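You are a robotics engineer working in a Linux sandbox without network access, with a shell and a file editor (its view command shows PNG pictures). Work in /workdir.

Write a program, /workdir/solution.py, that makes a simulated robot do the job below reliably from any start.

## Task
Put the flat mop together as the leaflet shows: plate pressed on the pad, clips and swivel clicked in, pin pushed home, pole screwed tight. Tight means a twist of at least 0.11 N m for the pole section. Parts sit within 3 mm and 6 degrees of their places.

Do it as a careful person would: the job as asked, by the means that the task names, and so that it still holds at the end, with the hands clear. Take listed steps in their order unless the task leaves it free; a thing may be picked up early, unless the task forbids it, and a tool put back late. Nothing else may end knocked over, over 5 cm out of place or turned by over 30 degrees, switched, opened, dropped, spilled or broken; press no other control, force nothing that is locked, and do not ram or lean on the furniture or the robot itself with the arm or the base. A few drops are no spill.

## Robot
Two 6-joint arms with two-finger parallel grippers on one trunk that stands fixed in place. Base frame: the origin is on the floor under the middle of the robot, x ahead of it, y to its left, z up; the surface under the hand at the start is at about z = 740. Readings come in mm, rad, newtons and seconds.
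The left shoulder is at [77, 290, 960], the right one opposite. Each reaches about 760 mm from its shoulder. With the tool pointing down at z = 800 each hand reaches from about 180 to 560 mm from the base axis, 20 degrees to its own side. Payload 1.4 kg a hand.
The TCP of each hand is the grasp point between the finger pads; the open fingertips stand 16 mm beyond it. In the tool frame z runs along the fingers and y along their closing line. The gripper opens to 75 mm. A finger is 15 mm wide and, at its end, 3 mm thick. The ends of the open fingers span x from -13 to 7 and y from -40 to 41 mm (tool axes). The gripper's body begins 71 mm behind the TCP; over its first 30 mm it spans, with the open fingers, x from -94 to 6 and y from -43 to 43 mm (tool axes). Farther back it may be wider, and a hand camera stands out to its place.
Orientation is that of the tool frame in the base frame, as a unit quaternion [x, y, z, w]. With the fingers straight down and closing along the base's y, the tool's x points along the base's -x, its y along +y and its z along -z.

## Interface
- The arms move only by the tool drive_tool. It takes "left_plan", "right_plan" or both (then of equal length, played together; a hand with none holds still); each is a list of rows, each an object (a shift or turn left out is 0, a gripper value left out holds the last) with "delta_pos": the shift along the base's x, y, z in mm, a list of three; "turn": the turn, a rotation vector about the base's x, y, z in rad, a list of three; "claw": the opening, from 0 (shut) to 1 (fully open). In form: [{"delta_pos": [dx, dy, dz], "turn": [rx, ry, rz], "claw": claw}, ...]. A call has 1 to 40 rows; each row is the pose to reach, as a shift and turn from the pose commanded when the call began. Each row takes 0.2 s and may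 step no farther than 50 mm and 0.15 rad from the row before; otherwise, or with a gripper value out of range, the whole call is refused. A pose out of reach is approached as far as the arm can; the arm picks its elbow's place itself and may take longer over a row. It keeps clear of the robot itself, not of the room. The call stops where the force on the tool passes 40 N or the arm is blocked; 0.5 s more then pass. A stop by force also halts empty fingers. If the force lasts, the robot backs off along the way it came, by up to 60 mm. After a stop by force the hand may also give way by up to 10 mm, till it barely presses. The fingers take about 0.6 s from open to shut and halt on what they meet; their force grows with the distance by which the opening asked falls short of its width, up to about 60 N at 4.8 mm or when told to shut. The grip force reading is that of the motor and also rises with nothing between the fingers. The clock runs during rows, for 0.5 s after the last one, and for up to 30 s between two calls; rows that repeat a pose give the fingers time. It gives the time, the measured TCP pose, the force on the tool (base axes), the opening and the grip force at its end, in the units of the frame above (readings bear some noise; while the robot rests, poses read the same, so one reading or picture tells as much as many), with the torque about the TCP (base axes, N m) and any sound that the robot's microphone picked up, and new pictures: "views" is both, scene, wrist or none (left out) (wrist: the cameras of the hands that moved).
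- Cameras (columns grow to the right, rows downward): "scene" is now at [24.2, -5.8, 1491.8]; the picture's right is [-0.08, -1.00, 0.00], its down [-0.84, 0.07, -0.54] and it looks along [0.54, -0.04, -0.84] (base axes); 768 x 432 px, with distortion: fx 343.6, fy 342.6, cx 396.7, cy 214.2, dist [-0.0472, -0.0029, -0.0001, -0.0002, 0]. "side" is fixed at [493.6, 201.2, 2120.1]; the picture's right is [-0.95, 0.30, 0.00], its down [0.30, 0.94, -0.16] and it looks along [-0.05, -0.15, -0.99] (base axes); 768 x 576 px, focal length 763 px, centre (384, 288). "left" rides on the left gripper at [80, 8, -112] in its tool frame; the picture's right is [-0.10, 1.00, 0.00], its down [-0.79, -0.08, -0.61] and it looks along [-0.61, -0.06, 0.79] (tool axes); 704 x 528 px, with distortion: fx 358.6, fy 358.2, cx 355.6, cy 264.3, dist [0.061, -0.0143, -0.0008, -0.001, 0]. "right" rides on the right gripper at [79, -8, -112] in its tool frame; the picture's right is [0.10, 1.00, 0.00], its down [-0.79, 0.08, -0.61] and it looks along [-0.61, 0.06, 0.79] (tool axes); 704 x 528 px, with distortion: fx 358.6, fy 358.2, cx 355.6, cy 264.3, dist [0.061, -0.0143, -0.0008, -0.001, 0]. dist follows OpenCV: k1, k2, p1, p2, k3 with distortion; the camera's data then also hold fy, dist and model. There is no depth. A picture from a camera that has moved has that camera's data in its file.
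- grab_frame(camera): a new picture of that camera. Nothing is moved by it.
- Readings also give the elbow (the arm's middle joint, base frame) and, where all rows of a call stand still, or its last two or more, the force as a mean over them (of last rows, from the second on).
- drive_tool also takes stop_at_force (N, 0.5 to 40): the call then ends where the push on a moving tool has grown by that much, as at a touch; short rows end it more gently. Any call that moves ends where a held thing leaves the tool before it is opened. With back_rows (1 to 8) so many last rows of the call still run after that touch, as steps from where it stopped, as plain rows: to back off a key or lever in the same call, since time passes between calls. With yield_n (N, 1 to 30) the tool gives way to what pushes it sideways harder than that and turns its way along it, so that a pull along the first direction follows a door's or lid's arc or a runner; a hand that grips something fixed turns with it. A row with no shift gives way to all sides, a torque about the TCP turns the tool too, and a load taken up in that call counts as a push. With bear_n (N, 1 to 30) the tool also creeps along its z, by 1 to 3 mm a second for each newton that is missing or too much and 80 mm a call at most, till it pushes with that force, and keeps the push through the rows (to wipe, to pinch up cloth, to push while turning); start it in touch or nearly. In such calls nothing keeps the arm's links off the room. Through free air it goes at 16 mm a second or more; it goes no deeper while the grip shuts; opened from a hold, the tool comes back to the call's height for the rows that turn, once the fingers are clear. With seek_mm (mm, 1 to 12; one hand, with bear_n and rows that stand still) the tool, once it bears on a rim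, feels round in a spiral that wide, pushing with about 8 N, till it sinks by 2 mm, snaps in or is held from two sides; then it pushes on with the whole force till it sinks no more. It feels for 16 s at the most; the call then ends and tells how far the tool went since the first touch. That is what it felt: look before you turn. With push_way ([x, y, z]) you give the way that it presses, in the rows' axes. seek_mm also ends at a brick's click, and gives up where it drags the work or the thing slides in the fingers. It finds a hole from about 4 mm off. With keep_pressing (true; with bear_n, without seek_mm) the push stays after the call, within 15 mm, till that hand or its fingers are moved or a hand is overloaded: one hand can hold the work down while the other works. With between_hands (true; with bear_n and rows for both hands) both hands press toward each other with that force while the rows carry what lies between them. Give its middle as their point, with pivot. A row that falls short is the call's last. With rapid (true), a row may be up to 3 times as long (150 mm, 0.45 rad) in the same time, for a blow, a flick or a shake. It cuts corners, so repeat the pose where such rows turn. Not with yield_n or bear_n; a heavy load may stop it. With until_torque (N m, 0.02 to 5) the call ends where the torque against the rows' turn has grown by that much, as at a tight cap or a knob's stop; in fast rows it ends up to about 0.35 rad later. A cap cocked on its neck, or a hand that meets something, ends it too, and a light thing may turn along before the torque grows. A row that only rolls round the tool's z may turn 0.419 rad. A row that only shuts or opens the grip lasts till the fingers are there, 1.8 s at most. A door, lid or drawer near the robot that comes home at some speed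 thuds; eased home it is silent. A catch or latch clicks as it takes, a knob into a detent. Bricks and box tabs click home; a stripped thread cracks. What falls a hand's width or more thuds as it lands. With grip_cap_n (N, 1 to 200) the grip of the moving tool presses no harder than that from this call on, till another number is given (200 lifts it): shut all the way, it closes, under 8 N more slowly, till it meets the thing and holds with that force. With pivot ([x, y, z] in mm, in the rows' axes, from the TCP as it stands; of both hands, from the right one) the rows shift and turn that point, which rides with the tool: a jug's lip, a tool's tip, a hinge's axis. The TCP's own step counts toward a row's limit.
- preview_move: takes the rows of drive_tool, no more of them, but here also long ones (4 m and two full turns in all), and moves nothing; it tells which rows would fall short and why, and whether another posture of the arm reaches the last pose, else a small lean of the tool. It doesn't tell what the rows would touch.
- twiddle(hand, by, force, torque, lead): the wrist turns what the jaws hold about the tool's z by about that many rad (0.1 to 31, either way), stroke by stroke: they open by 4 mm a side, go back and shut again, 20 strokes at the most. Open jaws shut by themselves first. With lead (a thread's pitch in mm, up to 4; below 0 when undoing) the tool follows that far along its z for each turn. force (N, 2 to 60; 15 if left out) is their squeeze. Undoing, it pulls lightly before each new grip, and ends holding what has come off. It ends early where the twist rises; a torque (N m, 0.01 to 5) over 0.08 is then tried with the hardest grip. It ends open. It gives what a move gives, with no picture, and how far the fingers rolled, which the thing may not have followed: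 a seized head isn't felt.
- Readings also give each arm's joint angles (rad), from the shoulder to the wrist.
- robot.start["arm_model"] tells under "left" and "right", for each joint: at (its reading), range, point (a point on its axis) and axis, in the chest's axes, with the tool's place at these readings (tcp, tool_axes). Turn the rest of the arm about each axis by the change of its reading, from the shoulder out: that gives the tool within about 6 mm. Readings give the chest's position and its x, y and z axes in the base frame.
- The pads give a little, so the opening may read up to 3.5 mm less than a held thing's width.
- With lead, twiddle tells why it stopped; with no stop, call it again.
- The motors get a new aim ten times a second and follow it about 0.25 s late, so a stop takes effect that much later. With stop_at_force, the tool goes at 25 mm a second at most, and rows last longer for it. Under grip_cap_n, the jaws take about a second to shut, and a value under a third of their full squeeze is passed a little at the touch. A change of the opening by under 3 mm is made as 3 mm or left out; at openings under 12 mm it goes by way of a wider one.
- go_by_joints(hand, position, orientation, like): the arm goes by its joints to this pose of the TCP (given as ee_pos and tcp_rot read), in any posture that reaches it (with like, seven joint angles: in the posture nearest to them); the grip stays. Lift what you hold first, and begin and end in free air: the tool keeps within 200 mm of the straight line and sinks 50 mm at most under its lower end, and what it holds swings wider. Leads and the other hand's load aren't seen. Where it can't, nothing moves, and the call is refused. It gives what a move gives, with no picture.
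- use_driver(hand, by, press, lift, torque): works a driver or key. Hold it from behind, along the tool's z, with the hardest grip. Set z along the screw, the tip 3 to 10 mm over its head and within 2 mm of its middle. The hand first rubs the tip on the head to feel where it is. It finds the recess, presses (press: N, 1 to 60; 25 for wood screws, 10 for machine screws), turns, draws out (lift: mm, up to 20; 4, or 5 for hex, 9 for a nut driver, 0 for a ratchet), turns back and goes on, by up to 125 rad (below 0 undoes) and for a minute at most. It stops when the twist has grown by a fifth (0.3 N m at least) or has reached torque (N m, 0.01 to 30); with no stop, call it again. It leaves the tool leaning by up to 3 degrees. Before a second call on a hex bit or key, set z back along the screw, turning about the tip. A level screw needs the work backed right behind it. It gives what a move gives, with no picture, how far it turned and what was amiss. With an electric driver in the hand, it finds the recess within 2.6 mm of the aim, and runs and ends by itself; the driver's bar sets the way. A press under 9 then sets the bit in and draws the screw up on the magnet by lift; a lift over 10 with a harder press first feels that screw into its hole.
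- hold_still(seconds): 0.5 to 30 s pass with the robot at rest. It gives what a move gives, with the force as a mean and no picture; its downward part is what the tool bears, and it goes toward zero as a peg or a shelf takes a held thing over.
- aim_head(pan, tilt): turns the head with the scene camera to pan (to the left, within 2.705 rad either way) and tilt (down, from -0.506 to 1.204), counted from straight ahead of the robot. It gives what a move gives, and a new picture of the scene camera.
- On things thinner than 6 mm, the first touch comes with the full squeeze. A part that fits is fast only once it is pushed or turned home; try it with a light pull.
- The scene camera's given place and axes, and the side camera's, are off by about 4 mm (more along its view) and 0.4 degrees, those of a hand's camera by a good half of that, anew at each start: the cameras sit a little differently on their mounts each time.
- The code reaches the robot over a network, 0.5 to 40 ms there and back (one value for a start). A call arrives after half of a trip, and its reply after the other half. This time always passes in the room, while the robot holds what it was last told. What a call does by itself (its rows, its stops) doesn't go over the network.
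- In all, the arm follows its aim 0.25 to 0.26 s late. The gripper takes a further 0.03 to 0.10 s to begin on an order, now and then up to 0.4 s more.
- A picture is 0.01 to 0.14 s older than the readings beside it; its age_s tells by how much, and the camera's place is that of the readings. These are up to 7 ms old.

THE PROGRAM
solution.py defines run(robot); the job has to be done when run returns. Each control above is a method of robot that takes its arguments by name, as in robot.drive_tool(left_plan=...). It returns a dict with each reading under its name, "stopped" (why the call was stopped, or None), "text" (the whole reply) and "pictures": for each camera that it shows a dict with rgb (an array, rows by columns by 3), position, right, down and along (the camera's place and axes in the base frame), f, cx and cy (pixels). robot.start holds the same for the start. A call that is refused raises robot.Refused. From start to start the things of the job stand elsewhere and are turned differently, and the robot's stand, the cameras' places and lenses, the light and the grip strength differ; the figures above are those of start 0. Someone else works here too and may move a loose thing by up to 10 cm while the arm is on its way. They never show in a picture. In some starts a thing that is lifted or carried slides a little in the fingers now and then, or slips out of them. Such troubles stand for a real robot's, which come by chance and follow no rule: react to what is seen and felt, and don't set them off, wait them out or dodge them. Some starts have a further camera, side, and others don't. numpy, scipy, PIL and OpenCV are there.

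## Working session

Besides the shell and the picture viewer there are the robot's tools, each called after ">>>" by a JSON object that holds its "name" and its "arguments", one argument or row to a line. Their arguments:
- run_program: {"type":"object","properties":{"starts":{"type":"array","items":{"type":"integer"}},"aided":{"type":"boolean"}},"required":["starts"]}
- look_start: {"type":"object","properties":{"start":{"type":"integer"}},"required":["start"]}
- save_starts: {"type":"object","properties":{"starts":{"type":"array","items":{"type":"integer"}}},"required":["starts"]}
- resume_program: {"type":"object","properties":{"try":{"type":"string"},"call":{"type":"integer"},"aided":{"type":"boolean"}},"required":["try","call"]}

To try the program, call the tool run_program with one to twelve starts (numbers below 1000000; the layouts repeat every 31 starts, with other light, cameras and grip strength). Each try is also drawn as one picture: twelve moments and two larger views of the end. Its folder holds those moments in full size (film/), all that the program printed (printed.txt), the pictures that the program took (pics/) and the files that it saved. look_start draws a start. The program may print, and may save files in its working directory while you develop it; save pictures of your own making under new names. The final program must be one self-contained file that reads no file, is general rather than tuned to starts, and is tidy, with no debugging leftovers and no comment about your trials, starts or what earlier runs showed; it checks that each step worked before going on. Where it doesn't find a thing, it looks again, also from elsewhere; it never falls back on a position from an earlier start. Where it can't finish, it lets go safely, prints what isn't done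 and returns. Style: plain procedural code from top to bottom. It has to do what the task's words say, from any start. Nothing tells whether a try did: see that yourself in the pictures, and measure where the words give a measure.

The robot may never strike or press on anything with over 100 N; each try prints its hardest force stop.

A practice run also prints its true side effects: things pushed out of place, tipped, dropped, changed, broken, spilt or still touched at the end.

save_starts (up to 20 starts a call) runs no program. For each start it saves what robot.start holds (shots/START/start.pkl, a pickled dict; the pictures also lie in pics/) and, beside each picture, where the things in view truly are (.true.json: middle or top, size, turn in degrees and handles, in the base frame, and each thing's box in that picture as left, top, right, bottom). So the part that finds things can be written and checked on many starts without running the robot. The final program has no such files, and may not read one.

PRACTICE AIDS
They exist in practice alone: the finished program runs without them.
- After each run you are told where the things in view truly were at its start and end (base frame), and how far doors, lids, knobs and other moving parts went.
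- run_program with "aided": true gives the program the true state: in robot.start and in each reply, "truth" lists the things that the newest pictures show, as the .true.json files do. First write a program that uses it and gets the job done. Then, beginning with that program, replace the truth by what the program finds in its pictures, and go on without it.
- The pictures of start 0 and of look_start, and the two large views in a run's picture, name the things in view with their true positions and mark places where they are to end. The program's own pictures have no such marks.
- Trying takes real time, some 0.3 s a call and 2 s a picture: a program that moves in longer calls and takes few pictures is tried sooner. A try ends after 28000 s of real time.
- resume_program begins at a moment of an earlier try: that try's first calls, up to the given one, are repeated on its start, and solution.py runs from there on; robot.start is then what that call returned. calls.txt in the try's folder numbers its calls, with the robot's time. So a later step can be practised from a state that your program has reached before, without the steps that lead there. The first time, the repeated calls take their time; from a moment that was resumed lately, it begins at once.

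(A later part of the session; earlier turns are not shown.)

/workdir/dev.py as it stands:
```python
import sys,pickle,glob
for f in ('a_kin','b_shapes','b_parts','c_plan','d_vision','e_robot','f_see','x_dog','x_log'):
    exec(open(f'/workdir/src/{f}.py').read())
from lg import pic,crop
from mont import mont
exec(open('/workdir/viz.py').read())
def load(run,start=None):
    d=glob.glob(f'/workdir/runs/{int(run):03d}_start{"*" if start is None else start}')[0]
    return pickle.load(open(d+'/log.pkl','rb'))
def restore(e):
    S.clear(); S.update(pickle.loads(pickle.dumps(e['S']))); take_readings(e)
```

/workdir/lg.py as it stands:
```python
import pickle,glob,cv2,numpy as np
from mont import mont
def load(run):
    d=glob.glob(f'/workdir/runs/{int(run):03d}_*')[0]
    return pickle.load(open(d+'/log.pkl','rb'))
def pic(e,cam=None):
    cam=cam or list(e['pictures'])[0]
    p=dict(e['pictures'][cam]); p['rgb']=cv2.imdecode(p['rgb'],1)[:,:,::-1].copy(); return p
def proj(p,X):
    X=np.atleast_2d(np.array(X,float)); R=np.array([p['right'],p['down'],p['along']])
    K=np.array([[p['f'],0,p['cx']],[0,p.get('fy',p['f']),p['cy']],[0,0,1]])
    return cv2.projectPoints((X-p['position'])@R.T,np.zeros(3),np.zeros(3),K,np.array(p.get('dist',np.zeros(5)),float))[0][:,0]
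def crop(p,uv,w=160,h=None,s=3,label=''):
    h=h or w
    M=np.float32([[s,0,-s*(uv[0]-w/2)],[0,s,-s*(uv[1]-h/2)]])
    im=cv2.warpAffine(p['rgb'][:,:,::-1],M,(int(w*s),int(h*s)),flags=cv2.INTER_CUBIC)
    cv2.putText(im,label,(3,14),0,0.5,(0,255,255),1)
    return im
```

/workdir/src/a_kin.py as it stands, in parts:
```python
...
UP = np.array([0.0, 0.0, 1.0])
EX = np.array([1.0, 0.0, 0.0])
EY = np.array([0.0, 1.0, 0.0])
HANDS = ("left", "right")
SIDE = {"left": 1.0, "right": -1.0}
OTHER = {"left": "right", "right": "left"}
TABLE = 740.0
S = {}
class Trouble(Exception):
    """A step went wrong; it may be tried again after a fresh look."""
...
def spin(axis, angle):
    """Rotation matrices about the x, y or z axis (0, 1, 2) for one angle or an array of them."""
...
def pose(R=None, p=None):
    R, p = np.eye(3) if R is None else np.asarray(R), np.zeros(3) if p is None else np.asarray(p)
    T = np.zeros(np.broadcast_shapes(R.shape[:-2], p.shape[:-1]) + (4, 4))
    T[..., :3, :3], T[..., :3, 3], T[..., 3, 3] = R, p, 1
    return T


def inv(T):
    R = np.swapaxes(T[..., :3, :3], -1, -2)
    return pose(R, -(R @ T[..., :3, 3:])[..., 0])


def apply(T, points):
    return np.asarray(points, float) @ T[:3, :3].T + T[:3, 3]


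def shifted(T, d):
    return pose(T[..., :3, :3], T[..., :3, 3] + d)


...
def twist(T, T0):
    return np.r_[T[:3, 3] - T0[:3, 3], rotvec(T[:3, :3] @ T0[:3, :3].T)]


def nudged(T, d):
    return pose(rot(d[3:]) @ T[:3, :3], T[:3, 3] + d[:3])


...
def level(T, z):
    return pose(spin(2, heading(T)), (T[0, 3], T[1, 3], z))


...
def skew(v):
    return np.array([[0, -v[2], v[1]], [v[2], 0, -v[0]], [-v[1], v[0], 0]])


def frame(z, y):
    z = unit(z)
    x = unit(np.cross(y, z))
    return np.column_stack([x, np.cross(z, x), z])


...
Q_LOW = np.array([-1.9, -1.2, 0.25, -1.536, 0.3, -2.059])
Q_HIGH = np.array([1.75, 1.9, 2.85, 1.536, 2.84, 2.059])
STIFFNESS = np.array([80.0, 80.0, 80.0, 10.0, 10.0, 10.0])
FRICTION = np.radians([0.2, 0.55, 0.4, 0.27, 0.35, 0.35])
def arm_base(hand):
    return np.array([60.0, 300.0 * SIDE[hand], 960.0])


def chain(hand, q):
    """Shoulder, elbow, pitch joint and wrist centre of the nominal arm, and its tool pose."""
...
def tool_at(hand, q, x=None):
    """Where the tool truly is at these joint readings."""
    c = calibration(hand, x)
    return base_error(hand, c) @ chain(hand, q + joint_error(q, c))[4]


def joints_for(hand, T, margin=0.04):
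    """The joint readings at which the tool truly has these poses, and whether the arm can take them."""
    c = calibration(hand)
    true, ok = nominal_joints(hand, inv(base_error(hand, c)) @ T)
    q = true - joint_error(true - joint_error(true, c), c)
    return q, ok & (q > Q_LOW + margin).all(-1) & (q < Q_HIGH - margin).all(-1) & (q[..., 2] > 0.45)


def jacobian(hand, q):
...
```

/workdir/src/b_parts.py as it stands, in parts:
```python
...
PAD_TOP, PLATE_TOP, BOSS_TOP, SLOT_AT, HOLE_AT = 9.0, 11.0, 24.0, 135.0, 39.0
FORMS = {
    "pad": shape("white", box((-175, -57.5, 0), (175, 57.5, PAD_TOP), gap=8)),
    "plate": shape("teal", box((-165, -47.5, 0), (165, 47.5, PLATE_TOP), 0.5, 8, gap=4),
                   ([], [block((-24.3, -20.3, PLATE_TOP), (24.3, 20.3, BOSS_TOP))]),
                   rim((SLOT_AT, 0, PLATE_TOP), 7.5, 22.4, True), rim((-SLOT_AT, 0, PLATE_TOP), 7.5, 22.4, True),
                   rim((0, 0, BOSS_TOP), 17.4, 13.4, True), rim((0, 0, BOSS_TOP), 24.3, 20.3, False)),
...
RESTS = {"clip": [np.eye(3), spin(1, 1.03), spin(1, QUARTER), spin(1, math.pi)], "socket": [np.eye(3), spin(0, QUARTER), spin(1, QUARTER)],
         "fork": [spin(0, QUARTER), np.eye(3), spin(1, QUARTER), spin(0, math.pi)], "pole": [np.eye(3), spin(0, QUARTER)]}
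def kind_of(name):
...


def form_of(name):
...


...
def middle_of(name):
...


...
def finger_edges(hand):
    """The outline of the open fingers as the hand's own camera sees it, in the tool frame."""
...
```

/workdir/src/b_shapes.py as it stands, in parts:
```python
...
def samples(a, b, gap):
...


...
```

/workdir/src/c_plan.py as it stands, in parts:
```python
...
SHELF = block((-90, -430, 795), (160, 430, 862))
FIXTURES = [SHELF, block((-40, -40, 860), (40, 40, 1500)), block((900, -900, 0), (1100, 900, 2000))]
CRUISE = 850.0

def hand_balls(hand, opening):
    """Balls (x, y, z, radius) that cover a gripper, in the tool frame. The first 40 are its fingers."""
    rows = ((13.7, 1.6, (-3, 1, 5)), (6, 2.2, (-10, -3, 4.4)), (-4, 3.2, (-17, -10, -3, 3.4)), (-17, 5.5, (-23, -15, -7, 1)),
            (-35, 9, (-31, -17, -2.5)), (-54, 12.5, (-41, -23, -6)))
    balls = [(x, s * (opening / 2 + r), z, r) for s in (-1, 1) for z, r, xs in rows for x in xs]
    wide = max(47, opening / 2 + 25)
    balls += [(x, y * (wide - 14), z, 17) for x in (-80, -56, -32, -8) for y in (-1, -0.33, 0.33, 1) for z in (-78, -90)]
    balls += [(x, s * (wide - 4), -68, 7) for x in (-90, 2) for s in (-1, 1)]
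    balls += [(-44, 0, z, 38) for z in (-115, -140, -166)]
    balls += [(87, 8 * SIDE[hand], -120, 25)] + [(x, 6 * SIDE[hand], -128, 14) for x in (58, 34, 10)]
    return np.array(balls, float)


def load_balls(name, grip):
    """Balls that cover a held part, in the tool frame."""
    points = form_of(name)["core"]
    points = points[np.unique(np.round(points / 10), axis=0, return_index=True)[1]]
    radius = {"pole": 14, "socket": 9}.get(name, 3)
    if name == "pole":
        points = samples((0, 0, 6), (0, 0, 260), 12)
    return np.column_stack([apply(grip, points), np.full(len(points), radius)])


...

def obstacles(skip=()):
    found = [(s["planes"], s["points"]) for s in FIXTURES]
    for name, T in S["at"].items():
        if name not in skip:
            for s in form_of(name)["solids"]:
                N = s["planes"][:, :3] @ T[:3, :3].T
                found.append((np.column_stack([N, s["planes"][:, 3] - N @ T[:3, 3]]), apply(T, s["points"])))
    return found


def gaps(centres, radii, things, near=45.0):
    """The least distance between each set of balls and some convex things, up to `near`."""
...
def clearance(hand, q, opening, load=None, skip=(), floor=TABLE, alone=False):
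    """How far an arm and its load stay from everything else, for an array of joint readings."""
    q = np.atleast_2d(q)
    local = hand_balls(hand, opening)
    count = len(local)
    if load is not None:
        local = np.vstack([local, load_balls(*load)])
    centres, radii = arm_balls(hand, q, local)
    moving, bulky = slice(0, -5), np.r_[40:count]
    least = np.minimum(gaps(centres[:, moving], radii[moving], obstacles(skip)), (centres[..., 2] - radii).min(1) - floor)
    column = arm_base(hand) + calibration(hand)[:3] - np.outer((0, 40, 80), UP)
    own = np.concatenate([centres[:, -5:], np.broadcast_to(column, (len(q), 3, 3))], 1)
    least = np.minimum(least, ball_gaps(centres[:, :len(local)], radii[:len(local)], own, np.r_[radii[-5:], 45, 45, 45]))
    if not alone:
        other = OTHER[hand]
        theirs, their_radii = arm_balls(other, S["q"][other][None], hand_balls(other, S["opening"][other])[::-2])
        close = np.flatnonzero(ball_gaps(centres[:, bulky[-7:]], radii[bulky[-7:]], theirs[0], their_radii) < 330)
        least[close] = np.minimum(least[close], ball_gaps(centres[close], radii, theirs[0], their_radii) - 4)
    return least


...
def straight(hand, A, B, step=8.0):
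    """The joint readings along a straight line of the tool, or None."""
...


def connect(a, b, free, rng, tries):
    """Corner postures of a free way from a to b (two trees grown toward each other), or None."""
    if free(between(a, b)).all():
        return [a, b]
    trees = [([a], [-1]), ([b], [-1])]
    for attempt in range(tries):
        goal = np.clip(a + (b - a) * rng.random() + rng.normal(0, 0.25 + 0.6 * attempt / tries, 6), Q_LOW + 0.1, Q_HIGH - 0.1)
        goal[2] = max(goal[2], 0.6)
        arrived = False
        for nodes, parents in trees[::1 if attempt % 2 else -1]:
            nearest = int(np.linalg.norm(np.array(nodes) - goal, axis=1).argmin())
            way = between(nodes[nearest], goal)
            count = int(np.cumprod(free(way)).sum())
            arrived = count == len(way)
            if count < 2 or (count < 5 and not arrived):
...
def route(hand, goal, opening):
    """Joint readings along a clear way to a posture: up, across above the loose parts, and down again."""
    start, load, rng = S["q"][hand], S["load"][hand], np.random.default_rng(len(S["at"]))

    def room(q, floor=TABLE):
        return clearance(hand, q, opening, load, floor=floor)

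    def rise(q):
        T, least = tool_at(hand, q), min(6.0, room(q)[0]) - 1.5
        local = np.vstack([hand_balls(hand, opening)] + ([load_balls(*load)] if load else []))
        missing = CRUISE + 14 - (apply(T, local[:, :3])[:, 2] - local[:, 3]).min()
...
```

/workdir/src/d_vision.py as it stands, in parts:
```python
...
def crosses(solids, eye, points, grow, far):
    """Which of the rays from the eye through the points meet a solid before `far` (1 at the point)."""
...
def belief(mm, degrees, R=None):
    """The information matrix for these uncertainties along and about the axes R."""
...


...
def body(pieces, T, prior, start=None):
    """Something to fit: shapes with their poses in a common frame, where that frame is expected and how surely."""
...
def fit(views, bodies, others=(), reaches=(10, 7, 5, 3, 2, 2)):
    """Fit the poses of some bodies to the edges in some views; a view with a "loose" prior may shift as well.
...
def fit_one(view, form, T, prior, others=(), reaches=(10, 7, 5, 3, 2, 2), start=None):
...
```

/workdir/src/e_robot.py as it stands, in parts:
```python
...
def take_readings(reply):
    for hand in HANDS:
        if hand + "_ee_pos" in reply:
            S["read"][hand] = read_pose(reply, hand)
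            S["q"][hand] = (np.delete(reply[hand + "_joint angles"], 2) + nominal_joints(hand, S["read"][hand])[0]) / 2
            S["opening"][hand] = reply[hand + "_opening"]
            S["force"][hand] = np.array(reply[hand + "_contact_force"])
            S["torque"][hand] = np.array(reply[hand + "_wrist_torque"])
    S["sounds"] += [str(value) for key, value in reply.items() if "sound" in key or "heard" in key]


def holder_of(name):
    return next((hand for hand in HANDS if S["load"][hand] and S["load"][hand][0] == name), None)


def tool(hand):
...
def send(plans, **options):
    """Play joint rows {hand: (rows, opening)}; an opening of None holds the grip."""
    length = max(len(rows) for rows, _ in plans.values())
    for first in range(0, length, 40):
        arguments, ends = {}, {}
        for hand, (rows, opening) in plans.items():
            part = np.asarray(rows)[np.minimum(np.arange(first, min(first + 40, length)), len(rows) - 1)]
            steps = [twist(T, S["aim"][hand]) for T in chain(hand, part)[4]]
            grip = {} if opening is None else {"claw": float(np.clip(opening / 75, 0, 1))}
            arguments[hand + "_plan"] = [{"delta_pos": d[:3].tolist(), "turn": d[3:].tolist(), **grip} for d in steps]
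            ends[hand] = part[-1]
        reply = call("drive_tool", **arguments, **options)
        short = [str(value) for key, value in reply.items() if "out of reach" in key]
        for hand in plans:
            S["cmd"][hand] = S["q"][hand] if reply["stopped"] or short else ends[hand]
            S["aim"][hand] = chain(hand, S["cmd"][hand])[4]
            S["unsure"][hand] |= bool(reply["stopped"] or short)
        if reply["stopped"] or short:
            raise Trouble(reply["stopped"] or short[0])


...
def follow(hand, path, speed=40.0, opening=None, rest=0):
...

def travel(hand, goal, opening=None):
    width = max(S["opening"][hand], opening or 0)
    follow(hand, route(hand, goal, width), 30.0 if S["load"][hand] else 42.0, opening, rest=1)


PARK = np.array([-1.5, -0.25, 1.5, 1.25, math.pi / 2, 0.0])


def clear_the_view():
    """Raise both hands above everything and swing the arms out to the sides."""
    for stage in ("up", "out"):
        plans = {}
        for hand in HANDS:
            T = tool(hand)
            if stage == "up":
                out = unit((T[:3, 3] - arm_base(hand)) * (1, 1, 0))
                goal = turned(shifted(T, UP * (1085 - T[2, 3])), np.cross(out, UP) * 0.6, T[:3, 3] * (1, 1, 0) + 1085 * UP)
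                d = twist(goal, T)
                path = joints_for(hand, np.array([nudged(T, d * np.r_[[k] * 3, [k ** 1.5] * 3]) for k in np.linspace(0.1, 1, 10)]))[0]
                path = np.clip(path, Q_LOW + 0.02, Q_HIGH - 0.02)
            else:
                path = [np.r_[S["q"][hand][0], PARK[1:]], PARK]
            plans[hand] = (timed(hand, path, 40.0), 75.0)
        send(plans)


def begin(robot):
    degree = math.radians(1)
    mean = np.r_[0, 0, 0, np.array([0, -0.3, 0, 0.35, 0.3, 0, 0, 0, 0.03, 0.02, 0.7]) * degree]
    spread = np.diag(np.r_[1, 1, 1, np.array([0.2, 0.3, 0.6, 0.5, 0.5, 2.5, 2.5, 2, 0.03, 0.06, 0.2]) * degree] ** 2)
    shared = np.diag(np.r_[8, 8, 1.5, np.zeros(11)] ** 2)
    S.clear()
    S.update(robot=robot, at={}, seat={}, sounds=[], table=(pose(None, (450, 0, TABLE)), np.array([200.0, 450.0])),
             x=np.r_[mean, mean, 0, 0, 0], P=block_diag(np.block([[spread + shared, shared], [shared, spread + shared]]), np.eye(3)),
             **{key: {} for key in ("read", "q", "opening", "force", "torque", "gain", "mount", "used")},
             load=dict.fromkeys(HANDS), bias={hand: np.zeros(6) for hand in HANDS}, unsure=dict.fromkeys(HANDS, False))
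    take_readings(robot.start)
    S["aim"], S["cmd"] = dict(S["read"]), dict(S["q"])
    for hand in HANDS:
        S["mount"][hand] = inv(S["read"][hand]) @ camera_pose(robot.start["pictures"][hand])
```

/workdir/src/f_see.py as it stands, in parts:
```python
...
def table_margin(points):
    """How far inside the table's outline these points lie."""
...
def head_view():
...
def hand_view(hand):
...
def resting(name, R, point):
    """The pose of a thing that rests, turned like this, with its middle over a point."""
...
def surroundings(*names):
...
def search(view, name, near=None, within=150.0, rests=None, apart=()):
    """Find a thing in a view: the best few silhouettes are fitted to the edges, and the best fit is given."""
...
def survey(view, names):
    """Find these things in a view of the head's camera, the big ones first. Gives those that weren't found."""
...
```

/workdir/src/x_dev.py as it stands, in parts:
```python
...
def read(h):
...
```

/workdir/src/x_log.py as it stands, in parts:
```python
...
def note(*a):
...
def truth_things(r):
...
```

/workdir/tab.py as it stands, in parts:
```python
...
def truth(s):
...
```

View /workdir/v/a.png

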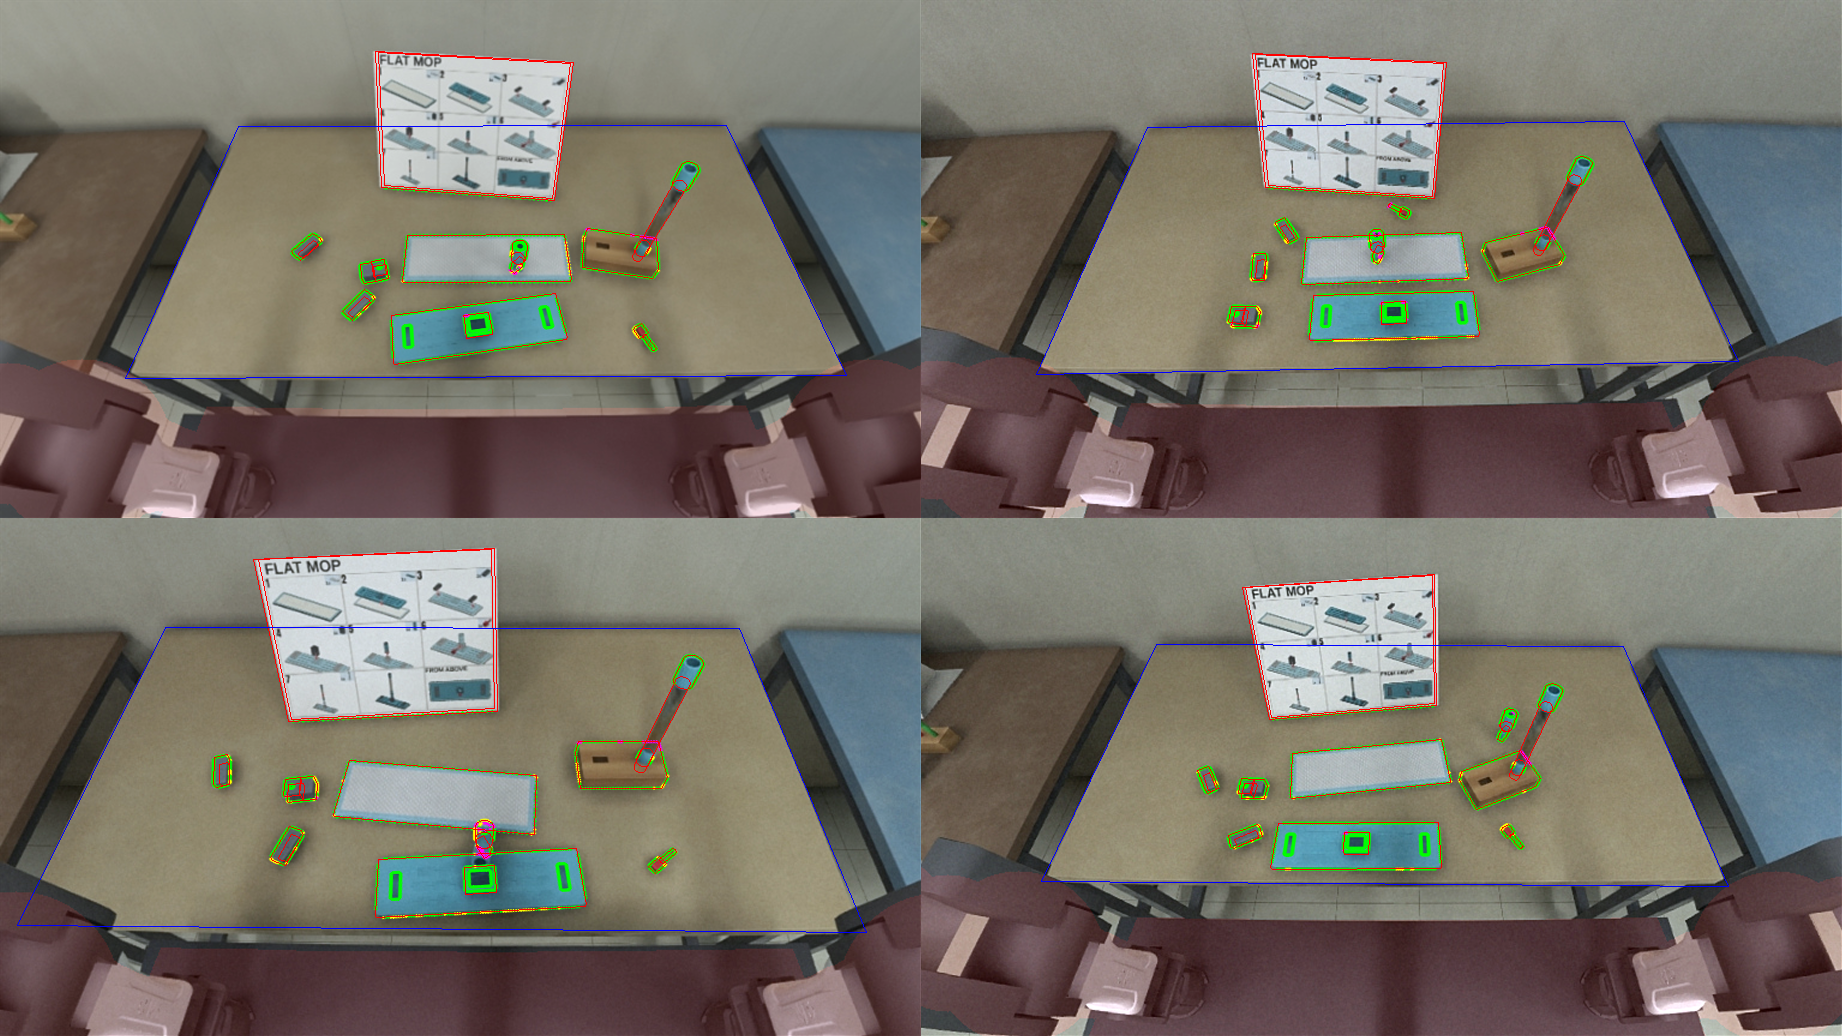

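```bash
cd /workdir; python3 - <<'EOF'
s=open('src/e_robot.py').read()
s=s.replace('''    S["sounds"] += [''','''            if S["load"][hand]:
                put(S["load"][hand][0], tool(hand) @ S["load"][hand][1])
    S["sounds"] += [''')
s=s.replace('''def holder_of(name):''','''def put(name, T):
    """Note where a thing is; what sits on the plate goes with it."""
    S["at"][name] = T
    if name == "plate":
        for part, seat in S["seat"].items():
            S["at"][part] = T @ seat


def holder_of(name):''')
s=s.replace('shared = np.diag(np.r_[8, 8, 1.5,','shared = np.diag(np.r_[10, 10, 1.5,')
s=s.replace('at={}, seat={}, sounds=[],','at={}, seat={}, sounds=[], seen=set(), busy=set(), rng=np.random.default_rng(0),')
s=s.replace('''def travel(hand, goal, opening=None):
    width = max(S["opening"][hand], opening or 0)
    follow(hand, route(hand, goal, width), 30.0 if S["load"][hand] else 42.0, opening, rest=1)


PARK = np.array([-1.5, -0.25, 1.5, 1.25, math.pi / 2, 0.0])
''','''PARK = np.array([-1.5, -0.25, 1.5, 1.25, math.pi / 2, 0.0])


def park(hand):
    S["busy"].discard(hand)
    if np.abs(S["q"][hand] - PARK).max() > 0.1:
        follow(hand, route(hand, PARK, S["opening"][hand]), 42.0)


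def travel(hand, goal, opening=None):
    """Go to a posture by a clear way; the other arm makes room first, unless it has work there."""
    if OTHER[hand] not in S["busy"]:
        park(OTHER[hand])
    path = route(hand, goal, max(S["opening"][hand], opening or 0))
    follow(hand, path + S["bias"][hand], 28.0 if S["load"][hand] else 42.0, opening, rest=1)
    note_lag(hand, path[max(0, len(path) - 4)])
    if np.linalg.norm(tool(hand)[:3, 3] - tool_at(hand, goal)[:3, 3]) > 25:
        raise Trouble(f"the {hand} arm didn't get to its place")


def note_lag(hand, before):
    """Split the joints' lag behind their command into friction, which opposes the last motion, and a steady bias."""
    lag, moved = S["cmd"][hand] - S["q"][hand], S["q"][hand] - before
    bias = np.where(np.abs(moved) > 0.0007, lag - np.sign(moved) * FRICTION, np.clip(S["bias"][hand], lag - FRICTION, lag + FRICTION))
    S["bias"][hand] = np.clip(bias, -0.05, 0.05)


def leading(hand, path):
    """Commands that make the joints follow a path in spite of their friction."""
    lag, rows = S["cmd"][hand] - S["q"][hand] - S["bias"][hand], []
    for step, q in zip(np.diff(np.vstack([S["q"][hand], path]), axis=0), path):
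        lag = np.where(np.abs(step) > 0.0004, np.sign(step) * FRICTION, lag)
        rows.append(q + S["bias"][hand] + lag)
    return np.array(rows)


def posture(hand, T):
    q, ok = joints_for(hand, T, 0.0)
    if not ok:
        raise Trouble(f"out of the {hand} arm's reach")
    return q


def miss(hand, T):
    d = twist(T, tool(hand))
    return np.linalg.norm(np.r_[d[:3], 50 * d[3:]])


def slide(hand, T, speed=10.0, opening=None, free=True):
    """Move the tool along a straight line; in free air the joints' lag is learnt on the way."""
    path = straight(hand, tool(hand), T, speed)
    if path is None:
        raise Trouble(f"no straight way for the {hand} arm")
    if len(path) > 2:
        path = np.insert(path, -1, 0.3 * path[-2] + 0.7 * path[-1], axis=0)
    rows = leading(hand, path[1:])
    send({hand: (np.vstack([rows, rows[-1]]), opening)})
    if free:
        if miss(hand, T) > 14:
            raise Trouble(f"something is in the {hand} hand's way")
        note_lag(hand, path[max(0, len(path) - 4)])


def reach(hand, T, tolerance=0.7, tries=4, speed=10.0):
    """Bring the tool to a pose in free air, correcting by the readings."""
    for _ in range(tries):
        if miss(hand, T) < tolerance:
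            break
        slide(hand, T, speed)
    return miss(hand, T)


def set_grip(hand, opening):
    send({hand: (np.array([S["cmd"][hand]] * 3), opening)})


def lean(hand, T, force, moment=(0, 0, 0), ramp=4.0, hold=2):
    """The rows that ask for a pose and, on top of it, a push (N) and a twist (N m) at the tool's point."""
    q = posture(hand, T)
    give = jacobian(hand, q).T @ np.r_[np.asarray(force) / 1000, moment] / STIFFNESS
    goal = np.clip(q + S["bias"][hand] + give + np.clip(give, -FRICTION, FRICTION), Q_LOW + 0.005, Q_HIGH - 0.005)
    A, B = chain(hand, np.array([S["cmd"][hand], goal]))[4]
    d = twist(B, A)
    count = math.ceil(max(1, np.linalg.norm(d[:3]) / (2 * ramp), np.linalg.norm(d[3:]) / (0.015 * ramp)))
    return np.vstack([np.linspace(S["cmd"][hand], goal, count + 1)[1:]] + [goal] * hold)


def press(hand, T, force, moment=(0, 0, 0), ramp=4.0, hold=2):
    send({hand: (lean(hand, T, force, moment, ramp, hold), None)})
''')
s=s.replace('''            S["cmd"][hand] = S["q"][hand] if reply["stopped"] or short else ends[hand]
            S["aim"][hand] = chain(hand, S["cmd"][hand])[4]
            S["unsure"][hand] |= bool(reply["stopped"] or short)
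''','''            S["cmd"][hand] = S["q"][hand] if reply["stopped"] or short else ends[hand]
            S["aim"][hand] = chain(hand, S["cmd"][hand])[4]
''').replace(', unsure=dict.fromkeys(HANDS, False))',')')
open('src/e_robot.py','w').write(s)

s=open('src/c_plan.py').read()
s=s.replace('CRUISE = 850.0','CRUISE = 812.0')
s=s.replace('''    radius = {"pole": 14, "socket": 9}.get(name, 3)
    if name == "pole":
        points = samples((0, 0, 6), (0, 0, 260), 12)
''','''    radius = {"pole": 14, "socket": 9}.get(name, 2)
    if name == "pole":
        points = samples((0, 0, 6), (0, 0, 260), 12)
    elif name == "plate":
        drop = PAD_TOP if "pad" in S["seat"] else 0
        points = np.array([(x, y, 2 - drop) for x in np.linspace(-173, 173, 15) for y in np.linspace(-56, 56, 5)])
''')
s=s.replace('''def obstacles(skip=()):
    found = [(s["planes"], s["points"]) for s in FIXTURES]
    for name, T in S["at"].items():
        if name not in skip:
''','''def obstacles(skip=()):
    found = [(s["planes"], s["points"]) for s in FIXTURES]
    for name, T in S["at"].items():
        if name not in skip and not ("plate" in skip and name in S["seat"]):
''')
s=s.replace('''        local = np.vstack([local, load_balls(*load)])
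    centres''','''        local, skip = np.vstack([local, load_balls(*load)]), (*skip, load[0])
    centres''')
s=s.replace('''balls += [(x, y * (wide - 14), z, 17)''','''balls += [(x, y * (wide - 14), z, 19)''').replace("(87, 8 * SIDE[hand], -120, 25)","(87, 8 * SIDE[hand], -120, 28)")
s=s.replace('''start, load, rng = S["q"][hand], S["load"][hand], np.random.default_rng(len(S["at"]))''','''start, load = S["q"][hand], S["load"][hand]''')
s=s.replace('def connect(a, b, free, rng, tries):','def connect(a, b, free, tries):').replace('rng.random() + rng.normal','S["rng"].random() + S["rng"].normal').replace('free, rng, tries)','free, tries)')
open('src/c_plan.py','w').write(s)
EOF
cat > src/g_find.py <<'EOF'


# ---------------------------------------------------------------- close looks and calibration
# Every close look at the resting plate refines the arms' calibration (a Kalman filter whose last three
# states are the plate's shift and turn on the table).

JOINT_NOISE = np.radians([0.2, 0.15, 0.15, 0.25, 0.2, 0.2])


def mop_pieces():
    return [(FORMS["plate"], np.eye(4))] + [(form_of(name), seat) for name, seat in S["seat"].items() if name != "pad"]


def plate_may_have_moved(mm=30.0, degrees=10.0):
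    S["P"][28:, 28:] += np.diag([mm, mm, math.radians(degrees)]) ** 2


def plate_height():
    return TABLE + (PAD_TOP if "pad" in S["seat"] else 0)


def plate_error(hand, seen, x):
    """The twist from where the plate should lie to where a camera's sight of it puts it, and its slope in the states."""
    def error(x):
        lying = nudged(level(S["at"]["plate"], plate_height()), np.r_[x[28:30], 0, 0, 0, x[30]])
        return twist(tool_at(hand, S["q"][hand], x) @ S["mount"][hand] @ seen, lying)

    at = error(x)
    return at, np.array([error(x + 1e-5 * step) - at for step in np.eye(len(x))]).T / 1e-5


def arm_noise(hand, point):
    J = jacobian(hand, S["q"][hand])
    J[:3] -= skew(point - tool(hand)[:3, 3]) @ J[3:]
    return J @ np.diag(JOINT_NOISE ** 2) @ J.T + np.linalg.inv(belief(0.5, 0.1))


def sight_plate(view):
    """Fit the resting plate in a hand's view and learn from it. Gives the fit, in the frame of the corrected view."""
    hand, expected = view["hand"], S["at"]["plate"]
    H = plate_error(hand, inv(view["T"]) @ expected, S["x"])[1]
    noise = arm_noise(hand, expected[:3, 3])
    cov, best = H @ S["P"] @ H.T + 2 * noise, None
    wide = np.sqrt(np.trace(cov[:3, :3])) > 8
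    for attempt in range(8 if wide else 3):
        start = nudged(expected, S["rng"].multivariate_normal(np.zeros(6), cov) * min(attempt, 0.6))
        result = fit([view], [body(mop_pieces(), expected, np.linalg.inv(cov), start)], surroundings("plate", *S["seat"]),
                     (40, 28, 20, 14, 10, 7, 5, 3, 2, 2) if wide or attempt else (12, 8, 5, 3, 2, 2))[0]
        best = result if best is None or result["score"] > best["score"] else best
        if best["score"] > 0.72:
            break
    if best["score"] < 0.5 or best["count"] < 40:
        return None
    seen, x = inv(view["T"]) @ best["T"], S["x"]
    repeats = sum(np.abs(q - S["q"][hand]).max() < 0.2 for q in S["used"].setdefault(hand, []))
    noise = (noise + 0.4 * np.linalg.inv(best["info"] + belief(100, 30))) * (1 + repeats) ** 2
    for _ in range(3):
        error, H = plate_error(hand, seen, x)
        error = error + H @ (S["x"] - x)
        spread = H @ S["P"] @ H.T + noise
        K = S["P"] @ H.T @ np.linalg.inv(spread)
        x = S["x"] - K @ error
    best["surprise"] = error @ np.linalg.solve(spread, error)
    if best["surprise"] < 40:
        S["used"][hand].append(S["q"][hand])
        put("plate", nudged(level(expected, plate_height()), np.r_[x[28:30], 0, 0, 0, x[30]]))
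        S["x"], S["P"] = np.r_[x[:28], 0, 0, 0], S["P"] - K @ H @ S["P"]
        view["T"] = tool(hand) @ S["mount"][hand]
    return dict(best, T=view["T"] @ seen)


def viewpoint(hand, point, name, distance=(190, 260), roll=None, avoid=(), slope=(50, 88), room=22):
    """A clear posture from which a hand's camera sees a point, unlike the sight lines in `avoid`."""
    rng, n = S["rng"], 900
    down, azimuth = np.radians(rng.uniform(*slope, n)), rng.uniform(-math.pi, math.pi, n)
    sight = np.column_stack([np.cos(down) * np.cos(azimuth), np.cos(down) * np.sin(azimuth), -np.sin(down)])
    far = rng.uniform(distance[0], distance[1] + 150, n)
    R = spin(2, azimuth) @ spin(1, down + math.pi / 2) @ spin(2, rng.uniform(-math.pi, math.pi, n)) @ spin(0, -0.22)
    T = pose(R, point - sight * far[:, None]) @ inv(S["mount"][hand])
    q, ok = joints_for(hand, T, 0.12)
    cost = np.maximum(0, far - distance[1]) / 40 + 2 * np.abs(down - math.radians(sum(slope) / 2))
    cost += 0.4 * np.abs(q - S["q"][hand])[:, 3:].sum(1) if roll is None else 3 * np.abs(q[:, 5] - roll)
    for line in avoid:
        cost += 4 * np.maximum(0, sight @ line - 0.8) / 0.2
    best = np.flatnonzero(ok)[np.argsort(cost[ok])][:120]
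    if len(best):
        best = best[clearance(hand, q[best], 75, floor=TABLE + 15, alone=OTHER[hand] not in S["busy"]) > room]
    blockers = [(form, U) for form, U in surroundings(name, "pad", "plate")] + [({"solids": [SHELF]}, np.eye(4))]
    for k in best:
        eye = point - sight[k] * far[k]
        if not any(crosses(form["solids"], apply(inv(U), eye), apply(inv(U), point)[None], 6, 0.8)[0] for form, U in blockers):
            return q[k], sight[k]
    return None, None


def align_camera(hand, views):
    """Correct where a hand's camera sits, by how it sees the open fingers."""
    fits = [fit_one(dict(view, T=S["mount"][hand], free=np.ones_like(view["free"])), finger_edges(hand), np.eye(4),
                    belief(2.2, 0.25), reaches=(14, 14, 10, 7, 5, 3, 2, 2)) for view in views]
    best = max(fits, key=lambda result: result["score"])
    if best["score"] > 0.55:
        S["mount"][hand] = inv(best["T"]) @ S["mount"][hand]


def calibrate(hand):
    """Look at the plate from three postures to learn how this arm differs from its readings."""
    learnt, lines, shots = 0, [], []
    for roll in (-1.2, 0.0, 1.2, -0.6, 0.6):
        q, line = viewpoint(hand, S["at"]["plate"][:3, 3], "plate", (240, 320), roll, lines, (40, 85), 40)
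        if q is not None and learnt < 3:
            travel(hand, q, 75.0)
            lines.append(line)
            shots.append(hand_view(hand))
            if len(shots) == 1:
                mount = S["mount"][hand]
            S["mount"][hand] = mount
            align_camera(hand, shots)
            shots[-1]["T"] = tool(hand) @ S["mount"][hand]
            result = spot_plate(shots[-1])
            learnt += result is not None
            note(hand, 'calibrate', result and (round(result['score'], 2), round(result['surprise'], 1)))
    if learnt < 2:
        raise Trouble(f"the {hand} camera doesn't find the plate")


def spot_plate(view):
    """Find the resting plate in a hand's view, also if it has been moved."""
    result = sight_plate(view)
    if result is None or result["surprise"] >= 40:
        found = result or search(view, "plate", S["at"]["plate"][:3, 3], 200, apart=S["seat"])
        if not found or (not result and found["match"] < 0.25):
            return None
        before = S["at"]["plate"]
        T = found["T"] if found["T"][:3, 0] @ before[:3, 0] > 0 else found["T"] @ pose(spin(2, math.pi))
        put("plate", level(T, plate_height()))
        plate_may_have_moved()
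        result = sight_plate(view)
        if result is None:
            put("plate", before)
    return result


def spot(view, name):
    """Find a resting thing in a hand's view, first where it was and then round there, and note its place."""
    if name == "plate":
        return spot_plate(view)
    T, result = S["at"][name], None
    if name in S["seen"] or name in ("pad", "holder", "pole"):
        result = fit_one(view, form_of(name), T, belief((5, 5, 2), (1, 1, 5)), surroundings(name), (14, 10, 7, 5, 3, 2, 2))
    if result is None or result["score"] < 0.62:
        found = search(view, name, apply(T, middle_of(name)), 160)
        if found and found["match"] > 0.25 and (result is None or found["score"] > result["score"] + 0.08):
            result = found
    note('spot', name, result and (round(result['score'], 2), round(result['count']), round(result.get('match', 9), 2), twist(result['T'], T) * (1, 1, 1, 57, 57, 57)))
    if result is None or result["score"] < 0.4 or result["count"] < 15:
        return None
    put(name, result["T"])
    S["seen"].add(name)
    return result


def hands_by_distance(point):
    return sorted(HANDS, key=lambda hand: np.linalg.norm((point - arm_base(hand))[:2]))


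def inspect(name, hands=None):
    """Look at a resting thing from close by, from another side if need be."""
    lines = []
    for _ in range(3):
        point = apply(S["at"][name], middle_of(name))
        for hand in hands or hands_by_distance(point):
            q, line = viewpoint(hand, point, name, (280, 340) if name in ("pad", "plate", "pole") else (190, 240), avoid=lines,
                                slope=(30, 60) if name in ("socket", "pole") else (50, 85))
            if q is not None:
                travel(hand, q, 75.0)
                lines.append(line)
                if spot(hand_view(hand), name):
                    return
                break
    raise Trouble(f"the {kind_of(name)} isn't where it was seen")


def look_round():
    """Park both arms and find all loose things anew with the head's camera."""
    for hand in HANDS:
        park(hand)
    before, view = dict(S["at"]), head_view()
    names = [name for name in THINGS if name not in S["seat"] and name != "plate"]
    for name in survey(view, names):
        if name in before:
            S["at"][name] = before[name]
    S["seen"].clear()


THINGS = ("leaflet", "plate", "pad", "holder", "pole", "socket", "pin", "fork", "clip1", "clip2")
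EOF
cat > src/h_grasp.py <<'EOF'


# ---------------------------------------------------------------- choosing grasps
# A pinch is a point of a part for the fingertips, a closing line, the width there, and its cost for the
# last move and for carrying. A grasp is a pinch with the tool turned somehow about the closing line.

ROUND = [spin(2, a) @ EX for a in np.arange(0, math.pi - 0.01, math.pi / 12)]
PINCHES = {
    "plate": [((0, 0, z), axis, width, cost, cost) for z, cost in ((21, 0), (22.5, 0.3), (24, 0.7)) for axis, width in ((EX, 48.6), (EY, 40.6))],
    "clip": [((0, 0, z), axis, width, cost + more, cost + more) for z, cost in ((18, 0), (19.5, 0.3), (21, 0.7), (14, 0.2), (11, 0.5))
             for axis, width, more in ((EX, 26, 0), (EY, 62, 0.8))],
    "fork": [((0, 0, 35), EY, 26, 0, 0), ((0, 0, 24), EX, 34, 0.6, 0.6), ((0, 0, 17), EX, 34, 9, 0.1)]
    + [((0, y, z), EX, 34, 9, 0.3) for y in (-4, 4) for z in (15, 20)],
    "socket": [((0, 0, z), axis, 29, cost, cost) for z, cost in ((57, 0), (68, 0.4)) for axis in ROUND],
    "pin": [((0, -12, 0) + side * lift, np.cross(EY, side), 16, cost, cost) for side in (UP, -UP, EX, -EX)
            for lift, cost in ((2.5, 0), (4.5, 0.5))],
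    "pole": [((0, 0, z), axis, 22, cost, cost) for z, cost in ((110, 0.2), (140, 0), (170, 0.3), (200, 0.6)) for axis in ROUND],
}
IDEAL_TILT = {"plate": 0.1, "clip": 0.0, "fork": 0.1, "socket": 0.5, "pin": 0.6, "pole": 1.3}
STANDOFF, SPARE = 45.0, 22.0


def grasp_table(kind):
    rows = [(pose(frame(np.cross(axis, (0, 0, 1) if abs(axis[2]) < 0.5 else EY), s * np.asarray(axis)) @ spin(1, a), point)
             @ pose(None, (0, 0, -7)), width, last, carry)
            for point, axis, width, last, carry in PINCHES[kind] for s in (1, -1)
            for a in np.radians(np.arange(0, 360, 10 if kind in ("socket", "pole") else 5))]
    return dict(zip(("T", "width", "last", "carry"), map(np.array, zip(*rows))))


GRASPS = {kind: grasp_table(kind) for kind in PINCHES}


def open_for(width):
    return min(75.0, width + SPARE)


def grasp_costs(hand, name, place, among, way=None, depth=STANDOFF):
    """What it costs to have these grasps on a part at this place (inf where they can't be had or left)."""
    table, cost = GRASPS[kind_of(name)], np.full(len(GRASPS[kind_of(name)]["T"]), np.inf)
    index = np.flatnonzero(among)
    T = place @ table["T"][index]
    index, T = index[T[:, 2, 2] < 0.1], T[T[:, 2, 2] < 0.1]
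    q, ok = joints_for(hand, T, 0.07)
    back, ok_back = joints_for(hand, shifted(T, -STANDOFF * T[:, :3, 2]), 0.02)
    ok &= ok_back & joints_for(hand, shifted(T, -depth * (-UP if way is None else way)), 0.02)[1]
    before = dict(S["at"])
    put(name, place)
    for width in np.unique(table["width"][index[ok]]):
        some = np.flatnonzero(ok & (table["width"][index] == width))
        for postures in (q, (2 * q + back) / 3, back):
            some = some[clearance(hand, postures[some], open_for(width), alone=OTHER[hand] not in S["busy"]) > 1.0] if len(some) else some
        margin = np.minimum(q[some] - Q_LOW, Q_HIGH - q[some])
        cost[index[some]] = 2 * np.exp(-margin / 0.15).sum(1) + 2 * np.maximum(0, 0.95 - q[some, 2]) + 0.1 * np.abs(q[some, 5])
    S["at"] = before
    return cost


def tool_tilts(name, place):
    return np.arccos(np.clip(-(place @ GRASPS[kind_of(name)]["T"])[:, 2, 2], -1, 1))


def goal_costs(name, goals, way, depth, hands):
    """For each hand, the cost of each grasp at the best of the goals, and which goal that is."""
    table, result = GRASPS[kind_of(name)], {}
    for hand in hands:
        costs = np.array([grasp_costs(hand, name, goal, table["last"] < 5, way, depth) + table["last"]
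                          + 3 * np.abs(tool_tilts(name, goal) - IDEAL_TILT[kind_of(name)]) for goal in goals])
        result[hand] = costs.min(0), costs.argmin(0)
    return result


def free_spots(name, count=7):
    """Places on the table, well apart from each other, where a part may be set down for a while."""
    grid = np.array([(x, y, TABLE + 12) for x in range(230, 560, 20) for y in range(-480, 481, 20)], float)
    things = obstacles((name,))[1:]
    room = gaps(grid[:, None], np.zeros(1), things, 130.0)
    cost = 3 * np.maximum(0, 1 - room / 110) + np.abs(grid[:, 0] - 350) / 200 + np.abs(np.abs(grid[:, 1]) - 230) / 400
    cost += 2 * np.maximum(0, 1 - table_margin(grid) / 90) + S["rng"].uniform(0, 0.2, len(grid))
    cost[(room < 45) | (table_margin(grid) < 45) | kept_free(grid)] = np.inf
    spots = []
    for _ in range(count):
        if np.isfinite(cost.min()):
            spots.append((grid[cost.argmin()], cost.min()))
            cost[np.linalg.norm(grid - spots[-1][0], axis=1) < 110] = np.inf
    return spots


def kept_free(points):
    """Which points lie where the mop is still to go."""
    if "bench" not in S:
        return np.zeros(len(points), bool)
    return (np.abs(apply(inv(S["bench"]), points)[:, :2]) < (215, 100)).all(1)


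def plan_relay(name, here, at_goal):
    """The best way to set a part down elsewhere so that it can be taken well: (cost, hand, grasp, place)."""
    table, best = GRASPS[kind_of(name)], (np.inf, None, None, None)
    rests = [np.eye(3)] + [R for R in RESTS.get(kind_of(name), []) if abs(R[2, 2]) < 0.1 and name != "pole"]
    for spot_, spot_cost in free_spots(name):
        for R in rests:
            for yaw in np.arange(0, 2 * math.pi, math.pi / (2 if name == "socket" and R[2, 2] > 0.9 else 6)):
                place = resting(name, spin(2, yaw) @ R, spot_)
                base = spot_cost * 0.5 + (0 if R[2, 2] > 0.9 else 12 + np.linalg.norm(spot_[:2] - (370, 250 * np.sign(spot_[1]))) / 100)
                moves = []
                for hand, cost in here.items():
                    if base + cost.min() < best[0]:
                        total = cost + grasp_costs(hand, name, place, cost < cost.min() + 4)
                        total += np.maximum(0, tool_tilts(name, place) - 0.5)
                        moves.append((base + total.min(), hand, total.argmin(), place))
                move = min(moves, key=lambda m: m[0], default=best)
                if move[0] < best[0]:
                    then = min([(cost + grasp_costs(hand, name, place, cost < cost.min() + 3)).min()
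                                for hand, (cost, _) in at_goal.items() if R[2, 2] > 0.9] + [15.0 if at_goal else 0.0])
                    best = min(best, (move[0] + then, *move[1:]), key=lambda m: m[0])
    return best


def pick_costs(name, hands):
    table, T = GRASPS[kind_of(name)], S["at"][name]
    extra = table["carry"] + np.maximum(0, tool_tilts(name, T) - 0.5) * (name != "pole")
    return {hand: grasp_costs(hand, name, T, np.ones(len(extra), bool)) + extra for hand in hands}


def plan(name, goals, way=None, depth=STANDOFF, hands=HANDS, patience=2.5):
    """How to take a part next: (hand, grasp, where to, whether that is its goal)."""
    here, at_goal = pick_costs(name, HANDS), goal_costs(name, goals, way, depth, hands)
    ideal = min(cost.min() for cost, _ in at_goal.values())
    if not np.isfinite(ideal):
        raise Trouble(f"the place of the {kind_of(name)} is out of reach")
    cost, hand, grasp = min(((here[hand] + cost).min(), hand, (here[hand] + cost).argmin()) for hand, (cost, _) in at_goal.items())
    if cost > ideal + patience and name not in ("plate", "pole"):
        relay = plan_relay(name, here, at_goal)
        if relay[0] < cost + 1:
            return *relay[1:], False
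    if not np.isfinite(cost):
        raise Trouble(f"the {kind_of(name)} can't be taken as it lies")
    return hand, grasp, goals[at_goal[hand][1][grasp]], True
EOF
sed -i "s/'f_see',/'f_see','g_find','h_grasp',/" dev.py
cat > t8.py <<'EOF'
exec(open('dev.py').read())
from tab import truth
class R_: pass
def setup(s):
    r=R_(); r.start=pickle.load(open(f'shots/{s}/start.pkl','rb')); begin(r); S['q']={h:PARK for h in HANDS}
    S['at']=truth_things({'truth':truth(s)})
    if 'leaflet' not in S['at']: S['at']['leaflet']=pose(spin(2,-math.pi/2),(S['at']['pad'][0,3]+260,0,740))
    S['table']=(pose(None,(S['at']['plate'][0,3]-90+350,0,740)),np.array([350.,675]))
if __name__=='__main__':
  for s in range(31):
    setup(s); t0=time.time()
    if s in (0,5,6,11,17,19,24,26,12): del S['at']['socket']
    goals=[S['at']['pad']@pose(spin(2,a),(0,0,9)) for a in (0,math.pi)]
    try:
        h,g,goal,last=plan('plate',goals); G=GRASPS['plate']['T'][g]
        print(s,S['at']['pad'][:2,3],h,GRASPS['plate']['width'][g],'tilt',round(math.degrees(tool_tilts('plate',goal)[g])),np.degrees(joints_for(h,goal@G)[0]).round(0),round(time.time()-t0,1))
    except Trouble as e: print(s,S['at']['pad'][:2,3],S['at']['plate'][:2,3],e)
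EOF
timeout 500 python3 t8.py
```

```text
0 [515. -30.] right 48.6 tilt 20 [ 32.  60.  59.  42. 100.  30.] 0.1
1 [ 452. -125.] right 40.6 tilt 5 [ 27.  48.  83.  46.  86. -58.] 0.2
2 [504.  46.] left 40.6 tilt 10 [ 31.  67.  46.  60.  83. -46.] 0.1
3 [422. -52.] right 40.6 tilt 5 [ 37.  51.  77.  48.  86. -44.] 0.1
4 [432.  26.] left 40.6 tilt 5 [ 39.  56.  67.  53.  86. -48.] 0.2
5 [503.  24.] left 48.6 tilt 15 [32. 64. 52. 51. 98. 32.] 0.1
6 [ 510. -115.] right 40.6 tilt 5 [ 25.  62.  56.  59.  86. -57.] 0.1
7 [523.  58.] left 48.6 tilt 15 [28. 64. 51. 52. 98. 34.] 0.1
8 [646. -30.] right 48.6 tilt 45 [27. 68. 54. 13. 99.  9.] 0.1
9 [522.  16.] left 40.6 tilt 25 [ 29.  61.  58.  42.  72. -42.] 0.1
10 [534. 151.] left 48.6 tilt 10 [17. 62. 56. 52. 93. 16.] 0.1
11 [394. -91.] right 48.6 tilt 5 [28. 51. 79. 54. 87. 28.] 0.1
12 [452.  75.] left 48.6 tilt 5 [28. 55. 69. 50. 92. 23.] 0.1
13 [401. -52.] right 40.6 tilt 5 [ 39.  47.  85.  45.  86. -51.] 0.1
14 [419. -19.] right 40.6 tilt 5 [ 40.  55.  69.  51.  86. -41.] 0.2
15 [ 476. -134.] right 48.6 tilt 5 [20. 54. 71. 50. 92. 24.] 0.1
16 [516.  50.] left 40.6 tilt 10 [ 30.  70.  39.  65.  81. -59.] 0.1
17 [ 538. -150.] right 48.6 tilt 10 [17. 63. 53. 54. 95. 28.] 0.1
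18 [447. -55.] right 40.6 tilt 10 [ 34.  52.  76.  47.  82. -55.] 0.2
19 [418.  35.] left 40.6 tilt 5 [ 39.  52.  75.  49.  86. -51.] 0.1
20 [ 489. -146.] right 48.6 tilt 5 [19. 56. 67. 51. 91. 13.] 0.1
21 [478. -74.] right 48.6 tilt 5 [27. 61. 58. 56. 92. 28.] 0.1
22 [586. -11.] right 48.6 tilt 35 [ 32.  67.  50.  32. 108.  28.] 0.1
23 [415.  20.] left 48.6 tilt 5 [34. 65. 52. 67. 87. 34.] 0.1
24 [486.  38.] left 40.6 tilt 5 [ 35.  65.  50.  63.  85. -72.] 0.1
25 [534.  64.] left 48.6 tilt 20 [ 28.  60.  59.  43. 101.  31.] 0.1
26 [415. -30.] right 40.6 tilt 5 [ 40.  52.  75.  49.  86. -50.] 0.1
27 [552.  -5.] left 40.6 tilt 40 [ 25.  67.  50.  40.  56. -54.] 0.1
28 [419. -40.] right 40.6 tilt 5 [ 39.  51.  77.  49.  86. -53.] 0.1
29 [511.  93.] left 48.6 tilt 10 [24. 62. 56. 52. 94. 27.] 0.1
30 [427. 101.] left 40.6 tilt 5 [ 32.  46.  87.  44.  86. -59.] 0.1
```

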